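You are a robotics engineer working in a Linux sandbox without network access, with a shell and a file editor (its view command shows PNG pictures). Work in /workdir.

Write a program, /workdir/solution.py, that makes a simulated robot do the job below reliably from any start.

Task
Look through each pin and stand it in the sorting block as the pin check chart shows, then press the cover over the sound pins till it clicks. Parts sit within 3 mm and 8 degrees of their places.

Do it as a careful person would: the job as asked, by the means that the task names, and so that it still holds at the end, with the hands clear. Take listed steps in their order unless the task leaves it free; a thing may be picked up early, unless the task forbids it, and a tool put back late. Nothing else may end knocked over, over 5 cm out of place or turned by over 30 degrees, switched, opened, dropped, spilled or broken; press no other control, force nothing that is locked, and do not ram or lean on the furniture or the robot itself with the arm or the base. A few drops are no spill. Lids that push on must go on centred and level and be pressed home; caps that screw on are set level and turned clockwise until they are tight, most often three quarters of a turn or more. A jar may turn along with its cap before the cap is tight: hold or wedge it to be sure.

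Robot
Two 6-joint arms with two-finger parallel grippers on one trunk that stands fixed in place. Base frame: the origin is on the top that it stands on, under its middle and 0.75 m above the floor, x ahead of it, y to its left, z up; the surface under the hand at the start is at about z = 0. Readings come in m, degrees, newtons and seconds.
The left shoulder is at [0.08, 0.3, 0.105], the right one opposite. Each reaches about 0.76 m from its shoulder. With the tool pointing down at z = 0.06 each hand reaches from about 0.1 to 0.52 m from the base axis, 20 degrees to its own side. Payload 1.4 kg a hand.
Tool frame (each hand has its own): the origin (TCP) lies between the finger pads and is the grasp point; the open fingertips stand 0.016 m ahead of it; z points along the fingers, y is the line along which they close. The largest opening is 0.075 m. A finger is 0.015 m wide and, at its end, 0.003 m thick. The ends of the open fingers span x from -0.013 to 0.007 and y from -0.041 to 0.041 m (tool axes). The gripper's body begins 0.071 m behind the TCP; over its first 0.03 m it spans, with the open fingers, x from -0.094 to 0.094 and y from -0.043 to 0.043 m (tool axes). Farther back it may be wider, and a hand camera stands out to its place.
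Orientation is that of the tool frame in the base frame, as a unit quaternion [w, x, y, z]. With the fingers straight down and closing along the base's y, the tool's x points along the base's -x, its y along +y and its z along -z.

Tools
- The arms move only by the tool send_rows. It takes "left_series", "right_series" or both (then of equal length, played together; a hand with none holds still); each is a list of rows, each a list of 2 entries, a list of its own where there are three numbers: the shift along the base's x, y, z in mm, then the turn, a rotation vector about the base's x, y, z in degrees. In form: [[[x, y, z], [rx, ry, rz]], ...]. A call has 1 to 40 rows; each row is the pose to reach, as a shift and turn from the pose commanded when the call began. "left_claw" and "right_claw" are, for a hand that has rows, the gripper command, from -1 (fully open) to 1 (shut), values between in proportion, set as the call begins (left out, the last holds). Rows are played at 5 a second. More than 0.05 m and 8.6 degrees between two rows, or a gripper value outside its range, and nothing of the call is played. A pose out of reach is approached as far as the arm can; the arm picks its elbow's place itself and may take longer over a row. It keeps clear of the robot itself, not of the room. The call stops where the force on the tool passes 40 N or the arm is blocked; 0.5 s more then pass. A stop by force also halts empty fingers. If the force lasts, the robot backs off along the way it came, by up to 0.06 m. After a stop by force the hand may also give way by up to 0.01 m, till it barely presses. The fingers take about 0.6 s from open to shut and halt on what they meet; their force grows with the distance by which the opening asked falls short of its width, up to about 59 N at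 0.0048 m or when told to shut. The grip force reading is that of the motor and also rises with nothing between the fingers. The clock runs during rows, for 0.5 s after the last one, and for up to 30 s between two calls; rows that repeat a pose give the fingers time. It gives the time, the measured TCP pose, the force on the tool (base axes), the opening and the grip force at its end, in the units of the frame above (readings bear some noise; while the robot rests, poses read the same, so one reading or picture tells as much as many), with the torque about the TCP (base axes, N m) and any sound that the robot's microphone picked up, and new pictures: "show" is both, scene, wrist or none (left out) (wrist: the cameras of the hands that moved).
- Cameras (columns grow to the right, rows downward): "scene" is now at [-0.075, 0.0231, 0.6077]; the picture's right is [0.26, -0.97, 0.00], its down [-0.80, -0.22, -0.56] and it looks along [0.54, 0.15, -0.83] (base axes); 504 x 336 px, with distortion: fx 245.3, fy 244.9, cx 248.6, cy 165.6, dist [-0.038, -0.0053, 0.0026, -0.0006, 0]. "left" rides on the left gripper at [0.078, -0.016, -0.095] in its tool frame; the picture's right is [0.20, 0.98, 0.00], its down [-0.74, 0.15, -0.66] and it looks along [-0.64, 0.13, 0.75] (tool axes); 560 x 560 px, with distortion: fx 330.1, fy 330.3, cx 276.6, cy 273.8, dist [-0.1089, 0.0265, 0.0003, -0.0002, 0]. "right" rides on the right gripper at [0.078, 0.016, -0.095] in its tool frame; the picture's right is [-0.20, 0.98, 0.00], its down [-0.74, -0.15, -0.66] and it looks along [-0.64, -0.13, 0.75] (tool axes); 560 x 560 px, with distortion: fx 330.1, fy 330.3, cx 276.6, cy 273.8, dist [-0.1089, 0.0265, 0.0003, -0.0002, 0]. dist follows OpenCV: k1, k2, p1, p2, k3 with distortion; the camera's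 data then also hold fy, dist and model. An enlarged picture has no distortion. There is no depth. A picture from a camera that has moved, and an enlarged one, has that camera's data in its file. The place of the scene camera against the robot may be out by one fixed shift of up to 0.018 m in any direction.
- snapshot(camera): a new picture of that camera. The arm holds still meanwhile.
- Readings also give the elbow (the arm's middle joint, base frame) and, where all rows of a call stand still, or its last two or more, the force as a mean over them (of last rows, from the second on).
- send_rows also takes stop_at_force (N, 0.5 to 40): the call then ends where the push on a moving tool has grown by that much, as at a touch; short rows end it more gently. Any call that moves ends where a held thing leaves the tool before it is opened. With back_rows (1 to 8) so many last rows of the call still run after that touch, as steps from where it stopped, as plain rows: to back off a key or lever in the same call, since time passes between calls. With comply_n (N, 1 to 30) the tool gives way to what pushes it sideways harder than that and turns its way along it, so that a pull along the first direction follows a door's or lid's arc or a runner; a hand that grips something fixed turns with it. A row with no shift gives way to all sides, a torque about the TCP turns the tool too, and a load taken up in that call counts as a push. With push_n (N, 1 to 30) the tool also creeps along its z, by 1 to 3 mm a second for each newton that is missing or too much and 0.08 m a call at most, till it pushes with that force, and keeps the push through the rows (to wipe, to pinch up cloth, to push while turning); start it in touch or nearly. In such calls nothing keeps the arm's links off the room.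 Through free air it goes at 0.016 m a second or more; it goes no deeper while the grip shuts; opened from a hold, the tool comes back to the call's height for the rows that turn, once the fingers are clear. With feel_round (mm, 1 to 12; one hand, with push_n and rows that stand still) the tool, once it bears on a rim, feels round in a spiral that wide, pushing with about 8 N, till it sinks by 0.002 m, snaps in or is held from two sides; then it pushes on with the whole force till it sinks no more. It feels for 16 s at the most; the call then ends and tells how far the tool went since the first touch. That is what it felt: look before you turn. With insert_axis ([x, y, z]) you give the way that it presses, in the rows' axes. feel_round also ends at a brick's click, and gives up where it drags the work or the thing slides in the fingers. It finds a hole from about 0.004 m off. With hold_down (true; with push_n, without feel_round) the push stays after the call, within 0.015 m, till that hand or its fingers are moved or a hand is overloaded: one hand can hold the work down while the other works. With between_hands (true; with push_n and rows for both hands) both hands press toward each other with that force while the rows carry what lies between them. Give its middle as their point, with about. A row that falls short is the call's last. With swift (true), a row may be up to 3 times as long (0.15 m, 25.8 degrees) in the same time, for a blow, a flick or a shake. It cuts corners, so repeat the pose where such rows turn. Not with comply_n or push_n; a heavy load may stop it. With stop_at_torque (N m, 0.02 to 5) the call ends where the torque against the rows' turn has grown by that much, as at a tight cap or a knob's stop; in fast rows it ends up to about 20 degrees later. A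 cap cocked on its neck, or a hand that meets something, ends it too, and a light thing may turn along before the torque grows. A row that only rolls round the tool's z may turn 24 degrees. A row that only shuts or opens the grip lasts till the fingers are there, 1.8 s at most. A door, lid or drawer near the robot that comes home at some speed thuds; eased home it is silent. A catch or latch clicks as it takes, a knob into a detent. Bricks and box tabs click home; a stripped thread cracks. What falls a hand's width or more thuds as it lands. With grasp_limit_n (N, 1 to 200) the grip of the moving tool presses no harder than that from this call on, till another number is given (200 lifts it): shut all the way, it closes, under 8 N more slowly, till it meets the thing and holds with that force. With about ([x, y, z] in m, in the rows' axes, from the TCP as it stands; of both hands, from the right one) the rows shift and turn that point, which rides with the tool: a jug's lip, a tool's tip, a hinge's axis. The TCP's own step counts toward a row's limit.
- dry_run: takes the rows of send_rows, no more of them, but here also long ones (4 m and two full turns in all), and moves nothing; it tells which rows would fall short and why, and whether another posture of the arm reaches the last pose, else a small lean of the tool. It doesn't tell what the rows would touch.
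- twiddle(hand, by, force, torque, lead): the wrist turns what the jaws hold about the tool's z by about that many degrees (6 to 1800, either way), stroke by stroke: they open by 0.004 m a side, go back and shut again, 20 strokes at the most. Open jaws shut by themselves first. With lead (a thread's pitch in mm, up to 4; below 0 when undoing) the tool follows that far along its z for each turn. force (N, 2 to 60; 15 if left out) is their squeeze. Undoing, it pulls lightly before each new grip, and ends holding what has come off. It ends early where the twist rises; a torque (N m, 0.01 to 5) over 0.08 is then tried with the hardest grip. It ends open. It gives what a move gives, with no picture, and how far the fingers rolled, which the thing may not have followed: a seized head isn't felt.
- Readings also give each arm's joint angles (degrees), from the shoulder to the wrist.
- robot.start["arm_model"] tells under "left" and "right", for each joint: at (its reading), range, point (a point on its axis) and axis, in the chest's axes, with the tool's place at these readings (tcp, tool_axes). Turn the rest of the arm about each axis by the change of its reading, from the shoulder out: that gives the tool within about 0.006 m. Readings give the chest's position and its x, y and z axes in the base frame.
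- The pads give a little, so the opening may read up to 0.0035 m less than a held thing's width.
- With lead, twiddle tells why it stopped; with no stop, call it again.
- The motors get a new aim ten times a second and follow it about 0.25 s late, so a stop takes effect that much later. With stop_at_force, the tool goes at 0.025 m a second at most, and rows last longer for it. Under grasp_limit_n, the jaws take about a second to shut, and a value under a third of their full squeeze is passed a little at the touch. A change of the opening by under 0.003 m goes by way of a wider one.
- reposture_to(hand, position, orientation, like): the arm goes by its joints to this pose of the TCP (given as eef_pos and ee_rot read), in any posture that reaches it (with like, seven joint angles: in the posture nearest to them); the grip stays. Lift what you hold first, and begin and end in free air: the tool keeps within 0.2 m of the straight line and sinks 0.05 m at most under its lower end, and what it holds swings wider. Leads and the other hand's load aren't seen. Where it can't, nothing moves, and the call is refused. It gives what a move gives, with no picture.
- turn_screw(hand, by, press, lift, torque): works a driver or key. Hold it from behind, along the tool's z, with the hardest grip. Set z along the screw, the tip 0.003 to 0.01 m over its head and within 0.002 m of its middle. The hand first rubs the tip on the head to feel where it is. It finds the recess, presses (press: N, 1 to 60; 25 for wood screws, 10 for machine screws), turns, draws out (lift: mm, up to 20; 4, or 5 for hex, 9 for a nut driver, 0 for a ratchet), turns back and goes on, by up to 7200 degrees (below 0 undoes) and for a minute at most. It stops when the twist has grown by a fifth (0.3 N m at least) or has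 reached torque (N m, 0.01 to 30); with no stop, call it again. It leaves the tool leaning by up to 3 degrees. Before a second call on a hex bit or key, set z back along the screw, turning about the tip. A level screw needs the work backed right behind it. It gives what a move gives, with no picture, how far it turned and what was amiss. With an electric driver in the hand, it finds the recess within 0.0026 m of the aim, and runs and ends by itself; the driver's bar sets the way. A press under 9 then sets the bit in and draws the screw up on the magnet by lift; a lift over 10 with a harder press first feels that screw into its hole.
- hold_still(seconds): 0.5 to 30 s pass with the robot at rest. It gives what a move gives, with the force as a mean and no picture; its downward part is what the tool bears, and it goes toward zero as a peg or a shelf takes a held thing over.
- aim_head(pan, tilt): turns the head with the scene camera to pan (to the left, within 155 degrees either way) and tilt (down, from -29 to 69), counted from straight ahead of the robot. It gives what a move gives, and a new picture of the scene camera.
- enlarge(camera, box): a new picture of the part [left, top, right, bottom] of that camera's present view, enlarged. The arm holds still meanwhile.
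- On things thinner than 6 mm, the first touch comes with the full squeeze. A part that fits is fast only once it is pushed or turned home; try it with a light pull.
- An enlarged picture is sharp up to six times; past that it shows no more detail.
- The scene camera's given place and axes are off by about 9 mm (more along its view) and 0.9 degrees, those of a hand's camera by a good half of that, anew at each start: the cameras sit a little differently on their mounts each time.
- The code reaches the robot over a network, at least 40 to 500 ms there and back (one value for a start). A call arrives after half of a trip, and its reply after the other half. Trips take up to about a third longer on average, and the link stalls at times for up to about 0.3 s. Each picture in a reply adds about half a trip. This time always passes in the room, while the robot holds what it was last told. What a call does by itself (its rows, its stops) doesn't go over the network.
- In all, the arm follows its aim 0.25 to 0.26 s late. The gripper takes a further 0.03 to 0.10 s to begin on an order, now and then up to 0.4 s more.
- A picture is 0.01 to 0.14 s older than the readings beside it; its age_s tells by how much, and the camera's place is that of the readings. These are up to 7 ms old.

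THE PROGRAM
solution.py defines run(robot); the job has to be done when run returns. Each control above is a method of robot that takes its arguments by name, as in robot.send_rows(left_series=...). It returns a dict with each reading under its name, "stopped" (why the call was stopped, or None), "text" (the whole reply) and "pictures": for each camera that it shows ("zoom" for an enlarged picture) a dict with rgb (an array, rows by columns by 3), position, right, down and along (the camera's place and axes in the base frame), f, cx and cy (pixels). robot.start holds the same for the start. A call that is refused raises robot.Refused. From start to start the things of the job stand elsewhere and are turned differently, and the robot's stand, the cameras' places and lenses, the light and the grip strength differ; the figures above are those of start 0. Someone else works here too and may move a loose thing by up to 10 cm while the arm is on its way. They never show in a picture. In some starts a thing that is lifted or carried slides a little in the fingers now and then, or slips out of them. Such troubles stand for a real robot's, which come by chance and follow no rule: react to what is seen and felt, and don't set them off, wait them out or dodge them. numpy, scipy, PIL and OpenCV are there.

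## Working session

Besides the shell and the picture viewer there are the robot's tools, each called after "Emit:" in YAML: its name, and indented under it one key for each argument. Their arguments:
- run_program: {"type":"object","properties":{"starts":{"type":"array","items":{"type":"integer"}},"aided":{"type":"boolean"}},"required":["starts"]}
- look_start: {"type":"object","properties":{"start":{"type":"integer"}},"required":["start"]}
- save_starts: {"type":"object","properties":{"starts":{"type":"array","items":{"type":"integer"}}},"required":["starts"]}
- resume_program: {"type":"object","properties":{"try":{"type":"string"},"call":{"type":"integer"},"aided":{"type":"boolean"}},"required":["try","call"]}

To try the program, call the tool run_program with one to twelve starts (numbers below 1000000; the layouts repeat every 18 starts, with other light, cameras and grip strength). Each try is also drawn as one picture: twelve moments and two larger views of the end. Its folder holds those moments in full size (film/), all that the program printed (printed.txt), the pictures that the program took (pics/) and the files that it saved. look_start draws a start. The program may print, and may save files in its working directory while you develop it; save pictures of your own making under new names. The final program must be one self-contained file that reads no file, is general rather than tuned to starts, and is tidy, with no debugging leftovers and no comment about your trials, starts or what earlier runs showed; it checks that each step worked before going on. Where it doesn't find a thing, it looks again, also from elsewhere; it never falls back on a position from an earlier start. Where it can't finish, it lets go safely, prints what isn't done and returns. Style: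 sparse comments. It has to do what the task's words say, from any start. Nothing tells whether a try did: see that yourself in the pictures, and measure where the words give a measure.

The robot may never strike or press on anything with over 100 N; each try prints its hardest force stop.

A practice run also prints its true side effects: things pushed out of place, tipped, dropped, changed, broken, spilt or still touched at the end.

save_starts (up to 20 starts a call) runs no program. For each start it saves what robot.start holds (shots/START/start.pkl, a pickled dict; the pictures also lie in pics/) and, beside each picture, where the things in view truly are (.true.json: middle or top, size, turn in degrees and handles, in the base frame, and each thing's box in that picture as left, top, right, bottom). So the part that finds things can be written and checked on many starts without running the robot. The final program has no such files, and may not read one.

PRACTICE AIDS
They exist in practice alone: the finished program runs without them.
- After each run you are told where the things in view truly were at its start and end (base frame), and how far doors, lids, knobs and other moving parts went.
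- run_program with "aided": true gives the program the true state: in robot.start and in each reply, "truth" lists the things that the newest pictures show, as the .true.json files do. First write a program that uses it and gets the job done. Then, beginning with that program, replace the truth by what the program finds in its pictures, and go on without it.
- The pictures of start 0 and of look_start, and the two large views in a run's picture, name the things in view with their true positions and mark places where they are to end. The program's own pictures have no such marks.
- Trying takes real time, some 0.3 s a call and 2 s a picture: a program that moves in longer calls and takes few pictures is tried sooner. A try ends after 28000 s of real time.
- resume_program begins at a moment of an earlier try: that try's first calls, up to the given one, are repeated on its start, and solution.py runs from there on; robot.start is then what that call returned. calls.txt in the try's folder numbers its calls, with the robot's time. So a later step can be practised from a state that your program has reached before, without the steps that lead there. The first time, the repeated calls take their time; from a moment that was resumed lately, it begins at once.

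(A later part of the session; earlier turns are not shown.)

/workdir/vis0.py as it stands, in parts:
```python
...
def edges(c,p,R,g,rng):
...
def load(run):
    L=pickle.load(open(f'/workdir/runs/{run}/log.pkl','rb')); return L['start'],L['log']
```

View /workdir/tmp/a.png

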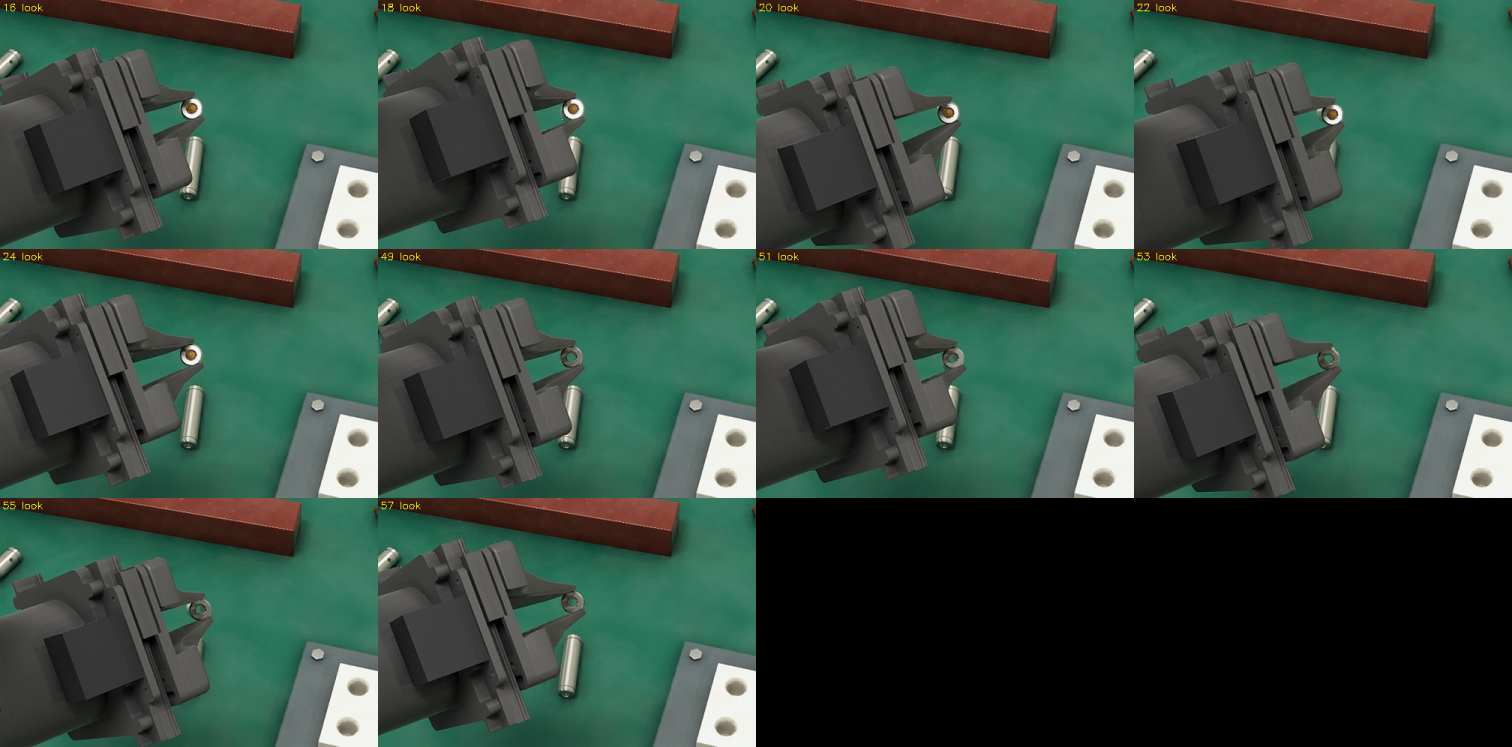

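```bash
mkdir -p /workdir/src && cd /workdir/src && cat > 10_geom.py <<'EOF'
"""Check clevis pins, stand them in the sorting block, and press the cover over the sound ones.

Lengths are in metres, angles in radians, poses are 4x4 matrices. The sorting block is the
reference for everything: the head and both arms are calibrated against it while the job runs.
"""
import itertools

import cv2
import numpy as np
from scipy.optimize import least_squares
from scipy.spatial.transform import Rotation

DEG = np.pi / 180
X, Y, Z = 0, 1, 2
inv, norm = np.linalg.inv, np.linalg.norm


class Snag(Exception):
    """A step did not work out."""


# ---------------------------------------------------------------- geometry

def turn(axis, angle):
    angle = np.asarray(angle, float)
    pose = np.broadcast_to(np.eye(4), angle.shape + (4, 4)).copy()
    i, j = (axis + 1) % 3, (axis + 2) % 3
    pose[..., i, i] = pose[..., j, j] = np.cos(angle)
    pose[..., j, i], pose[..., i, j] = np.sin(angle), -np.sin(angle)
    return pose


def vec(*parts):
    return np.stack(np.broadcast_arrays(*parts), -1).astype(float)


def shift(x=0.0, y=0.0, z=0.0):
    offset = vec(x, y, z)
    pose = np.broadcast_to(np.eye(4), offset.shape[:-1] + (4, 4)).copy()
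    pose[..., :3, 3] = offset
    return pose


def twist(six):
    pose = shift(*six[:3])
    pose[:3, :3] = Rotation.from_rotvec(six[3:]).as_matrix()
    return pose


def spin(pose):
    return Rotation.from_matrix(pose[..., :3, :3]).as_rotvec()


def place(pose):
    return pose[..., :3, 3]


def untwist(pose):
    return np.concatenate([place(pose), spin(pose)], -1)


def heading(pose):
    return np.arctan2(pose[..., 1, 0], pose[..., 0, 0])


def flat(x, y, z, yaw):
    return shift(x, y, z) @ turn(Z, yaw)


def carry(pose, points):
    points = np.asarray(points, float)
    origin = place(pose) if pose.ndim == 2 else place(pose)[..., None, :]
    return points @ pose[..., :3, :3].swapaxes(-1, -2) + origin


def unit(v):
    return v / norm(v, axis=-1, keepdims=True)


def steps(low, high, step):
    return np.linspace(low, high, int(round((high - low) / step)) + 1)


def grid(*axes):
    return [a.ravel() for a in np.meshgrid(*axes, indexing="ij")]


def corners(xs, ys, zs):
    return vec(*grid(xs, ys, zs))


# ---------------------------------------------------------------- the parts

RADIUS, LONG, SHORT = 0.006, 0.048, 0.038
TOP, DEPTH, RIM = 0.027, 0.017, 0.0073
# In the block's frame: origin under the white block's middle, x away from the robot.
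WHITE, RED = (-0.032, 0.032, -0.080, 0.080), (-0.052, 0.052, -0.2338, -0.1154)
PLATE = (-0.060, 0.060, -0.240, 0.112)
HOLES = [("sound", x, y) for x in (0.016, -0.016) for y in (0.064, 0.032, 0.0, -0.032, -0.064)]
HOLES += [(kind, x, y) for kind, x in (("blocked", 0.034), ("rusty", 0.0))
          for y in (-0.1334, -0.1656)]
HOLES += [("short", -0.034, -0.1334)]
MIDDLE = np.array([0.0, -0.07, TOP])
COVER = np.array([0.071, 0.167, 0.060])
KNOB = np.array([0.012, 0.045, 0.016])
EOF
cat > 20_arm.py <<'EOF'


# ---------------------------------------------------------------- arms

LINKS = np.array([0.264, 0.245, 0.07395])
FLANGE = shift(0.16635, 0, -0.044) @ turn(Y, 90 * DEG)
DOWN = turn(Y, 180 * DEG)
LOW = np.array([-140, -88, -88, -88, -88, -118]) * DEG
HIGH = np.array([140, 118, 85, 88, 88, 118]) * DEG
PARKED = np.array([0, -45, 0, 30, 0, 0]) * DEG
# Spread of the calibration: foot pose, joint zeros, camera mount, link lengths.
TRIM = np.r_[0.015, 0.015, 0.005, np.array([0.6, 0.6, 1.5, 1.5, 2, 2, 3, 3, 5]) * DEG,
             [0.004] * 3, [0.6 * DEG] * 3, [0.002] * 3]
PLAY = np.r_[[0.0006] * 3, [0.15 * DEG] * 3]
FINGER = np.array([(0.006, 0.016), (-0.006, 0.016), (-0.032, -0.011), (-0.053, -0.030),
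                   (-0.071, -0.041), (-0.091, -0.050), (-0.094, -0.071), (0.007, -0.071),
                   (0.007, -0.045), (0.007, -0.011)])


def frames(q, links=LINKS):
    """Shoulder, elbow, both wrist joints and the tool, seen from the arm's foot."""
    q = np.moveaxis(q, -1, 0)
    shoulder = turn(Z, q[0]) @ shift(0.02) @ turn(Y, q[1])
    elbow = shoulder @ shift(z=links[0]) @ turn(Y, q[2])
    pitch = elbow @ shift(links[1], 0, 0.06) @ turn(Y, q[3])
    wrist = pitch @ shift(links[2]) @ turn(Z, q[4])
    return shoulder, elbow, pitch, wrist, wrist @ turn(X, q[5]) @ FLANGE


def angles(tool, links=LINKS):
    """Inverse of frames; NaN where the pose is out of reach."""
    wrist = tool @ inv(FLANGE)
    x, y, z = np.moveaxis(place(wrist), -1, 0)
    swing, out = np.arctan2(y, x), np.hypot(x, y)
    m = turn(Z, -swing) @ wrist
    pitch = np.arctan2(-m[..., 2, 0], m[..., 0, 0])
    r, z = out - 0.02 - links[2] * np.cos(pitch), z + links[2] * np.sin(pitch)
    upper, fore, span = links[0], np.hypot(links[1], 0.06), np.hypot(r, z)
    span = np.where((span < upper + fore - 0.012) & (span > 0.05) & (out > 0.07), span, np.nan)
    lean = np.arctan2(r, z) - np.arccos((upper**2 + span**2 - fore**2) / (2 * upper * span))
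    bend = (np.pi / 2 + np.arctan2(0.06, links[1])
            - np.arccos((upper**2 + fore**2 - span**2) / (2 * upper * fore)))
    return vec(swing, lean, bend, (pitch - lean - bend + np.pi) % (2 * np.pi) - np.pi,
               np.arcsin(np.clip(m[..., 1, 0], -1, 1)), np.arctan2(-m[..., 1, 2], m[..., 1, 1]))


def slack(q):
    return np.nan_to_num(np.minimum(q - LOW, HIGH - q).min(-1), nan=-1.0)


def lean_tool(azimuth, tilt):
    """Fingers down, their tips swung toward the azimuth by the tilt."""
    return turn(Z, azimuth) @ turn(Y, -tilt) @ DOWN


def finger_points(profile, width, side):
    x, z = profile.T
    thick = np.interp(z, [-0.071, -0.045, -0.011, 0.016], [0.032, 0.030, 0.009, 0.003])
    return np.vstack([vec(x, side * (width / 2 + share * thick), z) for share in (0, 1)])


def hand_balls(width, side):
    """The hand as balls (x, y, z, radius) in the tool's frame."""
    outline = np.vstack([np.linspace(a, b, int(norm(b - a) / 0.008) + 1, endpoint=False)
                         for a, b in zip(FINGER, np.roll(FINGER, -1, 0))])
    skin = np.vstack([finger_points(outline, width, 1), finger_points(outline, width, -1),
                      corners(steps(-0.094, 0.007, 0.02), steps(-0.05, 0.05, 0.02), [-0.071]),
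                      corners([-0.094, -0.044, 0.007], [-0.05, 0, 0.05], [-0.09])])
    motor = [(-0.044, 0, z, 0.034) for z in (-0.11, -0.14, -0.17)] + [(-0.085, 0, -0.12, 0.025)]
    stalk = [(x, -side * x * 0.2, -0.13 + x * 0.2, 0.012) for x in (0.0, 0.02, 0.04, 0.06)]
    camera = [(0.089, -side * 0.018, -0.108, 0.019)]
    return np.vstack([np.c_[skin, np.zeros(len(skin))], motor, stalk, camera])


class Arm:
    def __init__(self, link, name):
        self.link, self.name, self.side = link, name, 1 if name == "left" else -1
        self.foot = shift(0.06, 0.3 * self.side, 0.105)
        self.aim = self.reading()
        self.mount = inv(self.aim) @ Camera(link.state["pictures"][name]).pose
        self.trim, self.sightings, self.load = np.zeros(len(TRIM)), [], None

    def sense(self, what):
        return np.asarray(self.link.state[f"{self.name}_{what}"], float)

    def reading(self):
        pose = shift(*self.sense("eef_pos"))
        pose[:3, :3] = Rotation.from_quat(np.roll(self.sense("ee_rot"), -1)).as_matrix()
        return pose

    @property
    def width(self):
        return float(self.sense("gripper_width"))

    @property
    def q(self):
        return angles(inv(self.foot) @ self.reading())

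    @property
    def q_aim(self):
        return angles(inv(self.foot) @ self.aim)

    @property
    def base(self):
        return self.foot @ twist(self.trim[:6])

    def frames(self, q, trim=None):
        trim = self.trim if trim is None else trim
        base = self.foot @ twist(trim[:6])
        return [base @ f for f in frames(q + trim[6:12], LINKS + trim[18:])]

    def tool(self, q=None):
        return self.frames(self.q if q is None else q)[-1]

    def solve(self, tool):
        return angles(inv(self.base) @ tool, LINKS + self.trim[18:]) - self.trim[6:12]

    @property
    def lens(self):
        return self.mount @ twist(self.trim[12:18])

    def calibrate(self, pose, spread):
        """Take in one measured pose of the hand's camera and fit the arm's model anew."""
        weight = np.linalg.cholesky(inv(spread + np.diag(PLAY**2))).T
        self.sightings.append((self.q, inv(pose), weight))
        q, back, weights = map(np.array, zip(*self.sightings))

        def misfit(scaled):
            trim = scaled * TRIM
            error = untwist(back @ self.frames(q, trim)[-1] @ self.mount @ twist(trim[12:18]))
            error = (weights @ error[..., None]).ravel()
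            return np.r_[error / (1 + (error / 3)**2)**0.25, scaled]

        self.trim = least_squares(misfit, self.trim / TRIM, method="lm").x * TRIM

    def view(self, picture):
        """The hand camera's picture, placed in the room, with the hand itself masked."""
        camera = Camera(picture, self.lens)
        pieces = [corners([-0.094, 0.012], [-0.056, 0.056], [-0.066, -0.09])]
        for side, rows in itertools.product((1, -1), ([0, 1, 2, 9], [2, 3, 4, 5, 6, 7, 8, 9])):
            pieces.append(finger_points(FINGER[rows], self.width, side))
        camera.hide(pieces, 4 if len(self.sightings) > 3 else 14)
        camera.pose = self.tool() @ self.lens
        return camera

    def rows(self, path, pace):
        """Reading poses along a path of joint angles, eased in and out."""
        path = np.vstack([self.q_aim, path])
        fine = np.vstack([np.linspace(a, b, 12, endpoint=False) for a, b in zip(path, path[1:])]
                         + [path[-1]])
        poses = frames(fine)[-1]
        change = untwist(inv(poses[:-1]) @ poses[1:])
        cost = np.max([norm(change[:, :3], axis=1) / 0.04, norm(change[:, 3:], axis=1) / (7 * DEG),
                       abs(np.diff(fine, axis=0)).max(1) / (9 * DEG)], 0)
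        cost = np.r_[0, np.cumsum(cost / pace + 1e-9)]
        share = np.cumsum(np.r_[0.5, np.ones(int(cost[-1])), 0.5, 0.2])
        q = vec(*[np.interp(share / share[-1] * cost[-1], cost, joint) for joint in fine.T])
        return self.foot @ frames(np.vstack([q, q[-1]]))[-1]

    def encode(self, poses):
        moves = (place(poses) - place(self.aim)) * 1000
        turns = spin(poses @ inv(self.aim)) / DEG
        return {f"{self.name}_series": np.stack([moves, turns], 1).tolist()}

    def play(self, poses, opening=None, look=False, **options):
        if opening is not None:
            options[f"{self.name}_claw"] = float(np.clip(1 - 2 * opening / 0.075, -1, 1))
        while len(poses):
            near = norm(spin(poses[:40] @ inv(self.aim)), axis=1) < 165 * DEG
            count = len(near) if near.all() else int(near.argmin())
            part, poses = poses[:count], poses[count:]
            if look and not len(poses):
                options["show"] = "wrist"
            reply = self.link.call("send_rows", **self.encode(part), **options)
            self.aim = self.reading() if reply["stopped"] else part[-1]
            if reply["stopped"]:
                raise Snag(f"{self.name} arm stopped: {reply['stopped']}")
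        return self.view(reply["pictures"][self.name]) if look else None

    def follow(self, path, pace=1.0, **options):
        return self.play(self.rows(path, pace), **options)

    def line(self, tool):
        start = self.tool(self.q_aim)
        swing = spin(inv(start) @ tool)
        poses = np.array([start @ twist(np.r_[0, 0, 0, swing * t]) for t in steps(0.125, 1, 0.125)])
        poses[:, :3, 3] = np.linspace(place(start), place(tool), 9)[1:]
        path = self.solve(poses)
        if slack(path).min() < 0:
            raise Snag(f"{self.name} arm is at the end of its reach")
        return path

    def slide(self, tool, pace=0.5, **options):
        return self.follow(self.line(tool), pace, **options)

    def grip(self, opening, **options):
        return self.play(np.array([self.aim] * 4), opening=opening, **options)


class Link:
    """The robot, with its latest readings."""

    def __init__(self, robot):
        self.robot, self.state, self.heard = robot, robot.start, ""

    def call(self, control, **arguments):
        try:
            reply = getattr(self.robot, control)(**arguments)
        except self.robot.Refused as reason:
            raise Snag(f"{control} refused: {reason}") from None
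        if "left_eef_pos" in reply:
            self.state = reply
            self.heard += reply["text"]
        return reply
EOF
cat > 30_cam.py <<'EOF'


# ---------------------------------------------------------------- cameras

def sample(image, uv):
    shape = uv.shape[:-1]
    uv = np.clip(uv, -9, 9000).astype(np.float32).reshape(-1, shape[-1], 2)
    values = cv2.remap(image, uv, None, cv2.INTER_LINEAR, borderMode=cv2.BORDER_REPLICATE)
    return values.reshape(shape + image.shape[2:])


def blur(image, sigma):
    return cv2.GaussianBlur(image.astype(np.float32), (0, 0), sigma)


def tint(rgb, a=0, b=1):
    """Log ratio of two colour channels: by default low on the mat, about zero on steel."""
    return np.log((rgb[..., a] + 8) / (rgb[..., b] + 8))


class Camera:
    def __init__(self, picture, pose=None):
        self.rgb = np.asarray(picture["rgb"], np.float32)
        self.focus = np.array([picture["f"], picture.get("fy", picture["f"])])
        self.centre = np.array([picture["cx"], picture["cy"]])
        self.dist = np.array(picture.get("dist", np.zeros(5)), float)
        if pose is None:
            u, _, v = np.linalg.svd(np.array([picture[k] for k in ("right", "down", "along")]).T)
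            pose = shift(*picture["position"])
            pose[:3, :3] = u @ v
        self.pose = pose
        self.open = np.zeros(self.rgb.shape[:2], np.float32)
        self.open[2:-2, 2:-2] = 1

    def pixels(self, points, pose=None):
        x, y, z = np.moveaxis(carry(inv(self.pose if pose is None else pose), points), -1, 0)
        x, y = x / np.maximum(z, 1e-3), y / np.maximum(z, 1e-3)
        k1, k2, p1, p2, k3 = self.dist
        r = np.minimum(x * x + y * y, 2.5)
        gain = 1 + r * (k1 + r * (k2 + r * k3))
        return vec(x * gain + 2 * p1 * x * y + p2 * (r + 2 * x * x),
                   y * gain + 2 * p2 * x * y + p1 * (r + 2 * y * y)) * self.focus + self.centre

    def hide(self, pieces, margin):
        """Mask what lies behind these convex bodies."""
        for points in pieces:
            if carry(inv(self.pose), points)[:, 2].min() > 0.005:
                hull = cv2.convexHull(np.clip(self.pixels(points), -9000, 9000).astype(np.int32))
                cv2.fillConvexPoly(self.open, hull, 0)
                cv2.polylines(self.open, [hull], True, 0, 2 * margin + 1)

    def colours(self, points):
        """The colour at each point, and whether it is in sight."""
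        uv = self.pixels(points)
        return sample(self.rgb, uv), sample(self.open, uv) > 0.99


def block_edges(block, filled=()):
    """Points on the rims of the holes and of both blocks, with the way to their bright side."""
    points, inward = [], []
    ring = vec(np.cos(np.arange(16) * np.pi / 8), np.sin(np.arange(16) * np.pi / 8), 0)
    for index, (_, x, y) in enumerate(HOLES):
        if index not in filled:
            points.append(ring * RIM + (x, y, TOP))
            inward.append(ring)
    for x0, x1, y0, y1 in (WHITE, RED):
        loop = vec([x0, x1, x1, x0], [y0, y0, y1, y1], TOP)
        for a, b in zip(loop, np.roll(loop, -1, 0)):
            points.append(np.linspace(a, b, 22)[1:-1])
            inward.append(np.tile(np.cross([0, 0, 1], unit(b - a)), (20, 1)))
    return carry(block, np.vstack(points)), np.vstack(inward) @ block[:3, :3].T


def search_pose(camera, block, span):
    """Try turns of the camera within the span till the block's edges fall into place."""
    points, inward = (a[::2] for a in block_edges(block))
    image = np.log(blur(camera.rgb[..., 0], 1.5) + 15)
    image[camera.open == 0] = np.nan
    sight = unit(carry(inv(camera.pose) @ block, MIDDLE))
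    reach = steps(-1, 1, 0.5 * DEG / span) * np.minimum(span, 8 * DEG) * camera.focus[0]
    offsets = vec(*grid(reach, reach))[:, None]
    best = (-1.0,)
    for roll, nearer in zip(*grid(steps(-span, span, 2 * DEG), (-0.02, 0, 0.02))):
        pose = camera.pose @ twist(np.r_[sight * nearer, sight * roll])
        bright, dark = (sample(image, camera.pixels(points + inward * d, pose) + offsets)
                        for d in (0.004, -0.005))
        score = np.nansum(np.clip(bright - dark, -0.4, 0.4), 1)
        if score.max() > best[0]:
            best = score.max(), pose, offsets[score.argmax()]
    _, pose, offset = best
    seen = points[sample(camera.open, camera.pixels(points, pose) + offset) > 0]
    goal = camera.pixels(seen, pose) + offset
    fit = least_squares(lambda d: np.r_[(camera.pixels(seen, pose @ twist(d)) - goal).ravel(),
                                        d[:3] * 300], np.zeros(6))
    return pose @ twist(fit.x)


def fit_pose(camera, block, pose, doubt, filled=(), ranges=(7, 5, 3, 2)):
    """Refine a camera pose on the block's edges. Returns it with its covariance, or None."""
    points, inward = block_edges(block, filled)
    image = blur(camera.rgb[..., 0], 0.6)
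    change = np.zeros(6)
    for reach in ranges:
        now = pose @ twist(change)
        uv = camera.pixels(points, now)
        along = camera.pixels(points + np.cross(inward, [0, 0, 1e-4]), now) - uv
        normal = unit(along[:, ::-1] * (1, -1) + 1e-12)
        normal *= np.sign(((camera.pixels(points + inward * 1e-4, now) - uv) * normal).sum(1))[:, None]
        offsets = steps(-reach - 1, reach + 1, 0.25)
        lines = uv[:, None] + normal[:, None] * offsets[:, None]
        profile, visible = sample(image, lines), sample(camera.open, lines).min(1) > 0.99
        rise, offsets = profile[:, 4:] - profile[:, :-4], offsets[2:-2]
        peak = (rise * np.exp(-0.5 * (offsets / reach)**2)).argmax(1)
        inner = np.clip(peak, 2, len(offsets) - 3)
        a, b, c = (rise[np.arange(len(peak)), inner + k] for k in (-2, 0, 2))
        found = offsets[inner] + np.clip(0.25 * (a - c) / np.minimum(a - 2 * b + c, -1e-3), -0.5, 0.5)
        good = visible & (peak == inner) & (b > 0.04 * profile.mean(1))
        if good.sum() < 25:
            return None
        at, edge, normal = points[good], (uv + normal * found[:, None])[good], normal[good]

        def misfit(scaled):
            error = ((camera.pixels(at, pose @ twist(scaled * doubt)) - edge) * normal).sum(1)
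            soft = reach / 4
            return np.r_[np.sign(error) * soft * np.sqrt(np.log1p((error / soft)**2)), scaled]

        fit = least_squares(misfit, change / doubt, method="lm")
        change = fit.x * doubt
    if (abs(fit.fun[:-6]) < 0.5).sum() < max(25, 0.45 * visible.sum()):
        return None
    return pose @ twist(change), inv(fit.jac.T @ fit.jac) * np.outer(doubt, doubt)


def doubt(metres, degrees):
    return np.r_[[metres] * 3, [degrees * DEG] * 3]


def plane(xs, ys, z):
    return vec(xs[:, None], ys[None], z)


def spot_block(camera):
    """Rough pose of the sorting block: a white slab with a red one on its right."""
    cell = 0.004
    xs, ys = steps(0.0, 0.52, cell), steps(-0.7, 0.6, cell)
    rgb, seen = camera.colours(plane(xs, ys, TOP))
    red = (seen & (tint(rgb) > 0.6) & (rgb[..., 0] > 70)).astype(np.float32)
    white = (seen & (abs(tint(rgb)) < 0.3) & (rgb.min(-1) > 110)).astype(np.float32)
    patch, best = plane(steps(-0.18, 0.18, cell), steps(-0.28, 0.28, cell), 0), (0.45, None)
    for yaw in steps(-30, 30, 3) * DEG:
        x, y, _ = np.moveaxis(carry(turn(Z, -yaw), patch), -1, 0)
        score = 0
        for image, (x0, x1, y0, y1) in ((white, WHITE), (red, RED)):
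            outside = np.max([x0 - x, x - x1, y0 - y, y - y1], 0)
            inner, border = outside < 0, (outside > 0.004) & (outside < 0.025)
            score = score + cv2.filter2D(image, -1, inner / inner.sum() - border / border.sum()) / 2
        i, j = np.unravel_index(score.argmax(), score.shape)
        if score[i, j] > best[0]:
            best = score[i, j], flat(xs[i], ys[j], 0, yaw)
    return best[1]
EOF
cat > 50_room.py <<'EOF'


# ---------------------------------------------------------------- keeping clear

def box(pose, xs, ys, height, radius=0.0):
    """An obstacle standing on the table, with rounded edges."""
    middle = pose @ shift(np.mean(xs), np.mean(ys), -place(pose)[2])
    return middle, np.array([np.ptp(xs) / 2, np.ptp(ys) / 2, height]) - radius, radius


def post(x, y, radius, height):
    return box(shift(x, y), (-radius, radius), (-radius, radius), height, radius)


def clearance(arm, q, obstacles, width, load=None):
    """The least gap between the arm and the obstacles, the table or its own upper arm."""
    shoulder, elbow, pitch, wrist, tool = arm.frames(np.atleast_2d(q))
    balls = hand_balls(width, arm.side)
    if load is not None:
        balls = np.vstack([balls, load])
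    fore = [place(elbow) + t * (place(pitch) - place(elbow)) for t in (0.25, 0.5, 0.75, 1)]
    points = np.concatenate([carry(tool, balls[:, :3]), np.stack(fore + [place(wrist)], 1)], 1)
    radii = np.r_[balls[:, 3], [0.042] * 5]
    own = carry(inv(shoulder), points[:, :-5])
    own[..., 2] -= np.clip(own[..., 2], 0, LINKS[0])
    gap = (norm(own, axis=-1) - radii[:-5]).min(1) - 0.04
    bulky = np.r_[balls[:, 2] < -0.02, [True] * 5]
    gap = np.minimum(gap, (points[..., 2] - radii)[:, bulky].min(1))
    low, high = points.min(1) - 0.08, points.max(1) + 0.08
    for pose, half, radius in obstacles:
        extent = abs(pose[:3, :3]) @ (half + radius)
        near = ((place(pose) + extent > low) & (place(pose) - extent < high)).all(1)
        if near.any():
            beyond = abs(carry(inv(pose), points[near].reshape(-1, 3))) - half
            apart = norm(np.maximum(beyond, 0), axis=1) + np.minimum(beyond.max(1), 0)
            gap[near] = np.minimum(gap[near], (apart.reshape(-1, len(radii)) - radii).min(1) - radius)
    return gap


def headroom(arm, q, width, load=None):
    """Height of the lowest point of the hand and its load."""
    balls = hand_balls(width, arm.side)
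    balls = balls if load is None else np.vstack([balls, load])
    return (carry(arm.tool(np.atleast_2d(q)), balls[:, :3])[..., 2] - balls[:, 3]).min(1)


def route(arm, goal, obstacles, width, load=None):
    """Joint angles leading to the goal through free air, or None."""
    start = arm.q_aim

    def gaps(q):
        return np.minimum(clearance(arm, q, obstacles, width, load), headroom(arm, q, width, load))

    ends = np.minimum(gaps(np.array([start, goal])) - 0.002, 0.02)

    def free(path):
        q = np.vstack([np.linspace(a, b, int(abs(b - a).max() / (2.5 * DEG)) + 2)
                       for a, b in zip([start] + path, path)])
        away = norm(place(arm.tool(q))[:, None] - place(arm.tool(q[[0, -1]])), axis=-1)
        needed = np.minimum((ends + 0.1 * np.maximum(away - 0.02, 0)).min(1), 0.02)
        return all((gaps(q[k::3]) >= needed[k::3]).all() for k in range(min(3, len(q))))

    def raised(q, amount, fold):
        return np.clip(q - np.array([0, 1, fold, 0, 0, 0]) * amount * DEG,
                       LOW + 4 * DEG, HIGH - 4 * DEG)

    options = [[goal]]
    for amount, fold in itertools.product((8, 16, 28, 45), (0, 0.8, -0.5)):
        first, last = raised(start, amount, fold), raised(goal, amount, fold)
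        options += [[(first + last) / 2, goal], [first, last, goal]]
        if amount > 20:
            between = np.r_[(start[0] + goal[0]) / 2, PARKED[1:]]
            options += [[first, between, last, goal]]
    return next((np.array(path) for path in options if free(path)), None)
EOF
cat > 60_job.py <<'EOF'


# ---------------------------------------------------------------- the job

class Job:
    def __init__(self, robot):
        self.link = Link(robot)
        self.arms = [Arm(self.link, "left"), Arm(self.link, "right")]
        self.block = self.head = self.cover = None
        self.lying, self.clutter, self.filled = [], [], {}

    def obstacles(self, without=None):
        feet = [place(arm.base) for arm in self.arms]
        mast = np.mean(feet, 0) - (0.06, 0, 0)
        things = [post(x, y, 0.058, 0.15) for x, y, _ in feet] + [post(*mast[:2], 0.05, 0.7)]
        if self.block is None:
            return things
        things += [box(self.block, part[:2], part[2:], height)
                   for part, height in ((WHITE, TOP), (RED, TOP), (PLATE, 0.008))]
        things += [box(self.block, (0.24, 0.6), (-1, 1), 0.03),
                   box(self.block, (0.26, 0.6), (-1, 1), 0.33)]
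        for index in self.filled:
            things.append(post(*place(self.hole(index))[:2], RADIUS + 0.001, TOP - DEPTH + LONG + 0.003))
        return things + self.clutter

    def hole(self, index):
        return self.block @ shift(*HOLES[index][1:], TOP)

    def travel(self, arm, goal, opening=None, **options):
        width = max(arm.width, opening or 0)
        path = route(arm, goal, self.obstacles(), width, arm.load)
        if path is None:
            raise Snag(f"no free way for the {arm.name} arm")
        view = arm.follow(path, opening=opening, **options)
        if norm(place(arm.reading()) - place(arm.aim)) > 0.02:
            arm.aim = arm.reading()
            raise Snag(f"{arm.name} arm fell short")
        return view

    def park(self):
        for arm in self.arms:
            if abs(arm.q_aim - PARKED).max() > 2 * DEG:
                self.travel(arm, PARKED)

    def aim_head(self, pan, tilt):
        reply = self.link.call("aim_head", pan=float(pan), tilt=float(tilt))
        self.head = Camera(reply["pictures"]["scene"])

    def zoom(self, points):
        """An enlarged head picture that holds these points."""
        uv, size = self.head.pixels(points), np.array(self.head.rgb.shape[1::-1])
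        low, high = np.clip(uv.min(0), 0, size), np.clip(uv.max(0), 0, size)
        half = np.round(size / 2 * max(((high - low) / size).max(), 1 / 6))
        middle = np.clip(np.round((low + high) / 2), half, size - half)
        frame = [int(v) for v in np.r_[middle - half, middle + half]]
        reply = self.link.call("enlarge", camera="scene", box=frame)
        return Camera(reply["pictures"]["zoom"], self.head.pose)

    def sight_head(self, block):
        """The head camera's pose as measured on the block, or None."""
        camera = self.zoom(carry(block, corners((-0.09, 0.09), (-0.28, 0.13), [TOP])))
        camera.hide(self.standing(), 2)
        fit = fit_pose(camera, block, search_pose(camera, block, 3 * DEG), doubt(0.03, 2.5),
                       self.filled)
        return fit and fit[0]

    def standing(self):
        size = (-RADIUS, RADIUS)
        return [carry(self.hole(index), corners(size, size, (0, LONG - DEPTH)))
                for index in self.filled]

    def find_block(self):
        for pan, tilt in ((0, 58), (-25, 58), (25, 58), (0, 45), (0, 68)):
            self.aim_head(pan, tilt)
            block = spot_block(self.head)
            if block is None:
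                continue
            self.aim_head(np.arctan2(carry(block, MIDDLE)[1], 0.65) / DEG, 58)
            pose = self.sight_head(block)
            if pose is not None:
                moved = self.head.pose @ inv(pose) @ block
                self.block = flat(*place(moved)[:2], 0, heading(moved))
                self.head.pose = self.block @ inv(block) @ pose
                return
        raise Snag("the sorting block was not found")

    def calibrate(self, arm):
        """Show the block to the hand's camera from many sides."""
        azimuth, tilt, distance = grid(steps(-150, 150, 15) * DEG, steps(-10, 50, 15) * DEG,
                                       (0.2, 0.26))
        tools = lean_tool(azimuth, tilt)
        ahead = place(arm.lens) + unit(vec(-0.3, 0.06 * arm.side, 0.95)) * distance[:, None]
        tools[:, :3, 3] = carry(self.block, MIDDLE) - carry(tools, ahead[:, None])[:, 0]
        q = arm.solve(tools)
        keep = slack(q) > 7 * DEG
        q, tilt = q[keep], tilt[keep]
        keep = (headroom(arm, q, 0.075) > 0.11) & (clearance(arm, q, self.obstacles(), 0.075) > 0.04)
        q, tilt = q[keep], tilt[keep]
        if not len(q):
            raise Snag(f"the {arm.name} arm cannot get at the block")
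        chosen = [np.argmin(norm(q[:, 4:], axis=1) + abs(tilt - 20 * DEG))]
        for _ in range(11):
            if len(arm.sightings) >= 8:
                return
            camera = self.travel(arm, q[chosen[-1]], look=True)
            span = (12 if not arm.sightings else 6 if len(arm.sightings) < 4 else 3) * DEG
            fit = fit_pose(camera, self.block, search_pose(camera, self.block, span), doubt(0.02, 5))
            if fit:
                arm.calibrate(*fit)
            apart = norm((q[:, None] - q[chosen]) * (1, 1.5, 1.5, 1.5, 1.5, 0.7), axis=-1)
            chosen.append(np.argmax(apart.min(1)))
        if len(arm.sightings) < 5:
            raise Snag(f"the {arm.name} hand's camera does not find the block")

    def tiles(self):
        return [self.zoom(carry(self.block, corners((-0.2, 0.24), ys, [0.0])))
                for ys in ((-0.09, 0.40), (-0.54, -0.05))]
EOF
cd /workdir && cat > build.py <<'EOF'
import glob
open('/workdir/core.py','w').write(''.join(open(f).read() for f in sorted(glob.glob('/workdir/src/*.py'))))
EOF
cat > dev.py <<'EOF'
# development only: logging proxy, offline replay
import pickle, time, glob, cv2, numpy as np, os, traceback
def pack(r):
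    r=dict(r); P={}
    for k,p in r.get('pictures',{}).items():
        p=dict(p); p['rgb']=cv2.imencode('.png',p['rgb'],[cv2.IMWRITE_PNG_COMPRESSION,1])[1]; P[k]=p
    r['pictures']=P; return r
def unpack(r):
    r=dict(r); r['pictures']={k:dict(p,rgb=cv2.imdecode(p['rgb'],1)) for k,p in r.get('pictures',{}).items()}; return r
class Proxy:
    def __init__(s,robot):
        s.robot=robot; s.start=robot.start; s.Refused=robot.Refused; s.f=open('log.pk','wb'); s.n=0; s.truth={}; s.t=time.time(); s.c=time.process_time()
        pickle.dump(pack(robot.start),s.f)
    def __getattr__(s,name):
        def f(**k):
            who=[x.name for x in traceback.extract_stack()[:-1] if x.filename.endswith('core.py') and x.name not in('call','play','follow','run','<lambda>','<listcomp>')]
            try: r=getattr(s.robot,name)(**k)
            except s.Refused as e:
                pickle.dump((name,k,who,str(e)),s.f); s.f.flush(); raise
            s.n+=1; pickle.dump((name,k,who,pack(r)),s.f); s.f.flush()
            return {a:b for a,b in r.items() if a!='truth'}
        return f
def find(run): return sorted(glob.glob('/workdir/runs/'+run+'*'))[0] if '/' not in run else run
def read(run):
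    f=open(find(run)+'/log.pk','rb'); st=pickle.load(f); L=[]
    while True:
        try: L.append(pickle.load(f))
        except Exception: return st,L
class End(BaseException): pass
class Replay:
    class Refused(Exception): pass
    def __init__(s,run):
        st,s.L=read(run); s.start=unpack(st); s.n=0; s.last=s.start
    def __getattr__(s,name):
        def f(**k):
            if s.n>=len(s.L): raise End('log ended')
            nm,a,who,r=s.L[s.n]
            if nm!=name: raise End(f'diverged at {s.n}: {name} vs {nm} {who}')
            s.n+=1
            if isinstance(r,str): raise s.Refused(r)
            s.last=unpack(r); return s.last
        return f
EOF
cat > solution.py <<'EOF'
import os; os.environ['OMP_NUM_THREADS']='1'
import sys,time; sys.path.insert(0,'/workdir')
import dev
from core import *
def stage(robot):
    j=Job(robot); j.park(); j.find_block(); print('block',place(j.block).round(4),heading(j.block)/DEG)
    j.tiles()
    for a in j.arms:
        j.calibrate(a); j.park(); print(a.name,len(a.sightings),(a.trim/TRIM).round(1).tolist())
    return j
def run(robot):
    cv2.setNumThreads(1); p=dev.Proxy(robot); j=stage(p)
    print('real',time.time()-p.t,'cpu',time.process_time()-p.c,'calls',p.n)
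EOF
python3 build.py && python3 - <<'EOF'
import pickle,time
from core import *
np.set_printoptions(precision=3,suppress=True,linewidth=170)
for i in range(18):
    s=pickle.load(open(f'shots/{i}/start.pkl','rb'))
    t=time.time(); b=spot_block(Camera(s['pictures']['scene'])); print(i,None if b is None else (place(b),heading(b)/DEG),round(time.time()-t,2))
class R: start=s
j=Job(R); a=j.arms[0]; print(a.q/DEG,a.mount)
print(place(a.tool(np.linspace(a.q,PARKED,8))))
t=time.time(); print(route(a,PARKED,j.obstacles(),.075),time.time()-t, len(hand_balls(.03,1)))
print(len(a.rows(PARKED[None],1)))
EOF
```

```text
0 (array([0.312, 0.112, 0.   ]), np.float64(0.0)) 0.4
1 (array([ 0.292, -0.084,  0.   ]), np.float64(0.0)) 0.4
2 (array([0.308, 0.008, 0.   ]), np.float64(0.0)) 0.35
3 (array([ 0.292, -0.088,  0.   ]), np.float64(0.0)) 0.29
4 (array([0.3  , 0.228, 0.   ]), np.float64(0.0)) 0.28
5 (array([ 0.3  , -0.088,  0.   ]), np.float64(0.0)) 0.29
6 (array([ 0.284, -0.004,  0.   ]), np.float64(0.0)) 0.25
7 (array([0.28 , 0.016, 0.   ]), np.float64(0.0)) 0.25
8 (array([0.288, 0.02 , 0.   ]), np.float64(0.0)) 0.3
9 (array([0.296, 0.128, 0.   ]), np.float64(0.0)) 0.32
10 (array([0.308, 0.008, 0.   ]), np.float64(-3.0)) 0.32
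11 (array([ 0.288, -0.084,  0.   ]), np.float64(0.0)) 0.33
12 (array([ 0.312, -0.084,  0.   ]), np.float64(-3.0)) 0.32
13 (array([0.304, 0.06 , 0.   ]), np.float64(0.0)) 0.32
14 (array([ 0.3  , -0.084,  0.   ]), np.float64(0.0)) 0.31
15 (array([ 0.312, -0.176,  0.   ]), np.float64(0.0)) 0.32
16 (array([0.308, 0.108, 0.   ]), np.float64(-3.0)) 0.32
17 (array([0.288, 0.012, 0.   ]), np.float64(0.0)) 0.31
[ -0.376  25.026 -14.323  80.67   -0.353  -0.372] [[ 0.204 -0.739 -0.642  0.078]
 [ 0.979  0.153  0.134 -0.018]
 [-0.001 -0.656  0.755 -0.095]
 [ 0.     0.     0.     1.   ]]
[[0.394 0.296 0.119]
 [0.411 0.297 0.164]
 [0.42  0.297 0.219]
 [0.418 0.298 0.279]
 [0.403 0.298 0.344]
 [0.373 0.299 0.41 ]
 [0.328 0.3   0.472]
 [0.268 0.3   0.527]]
[[ 0.    -0.785  0.     0.524  0.     0.   ]] 0.026477575302124023 238
19
```

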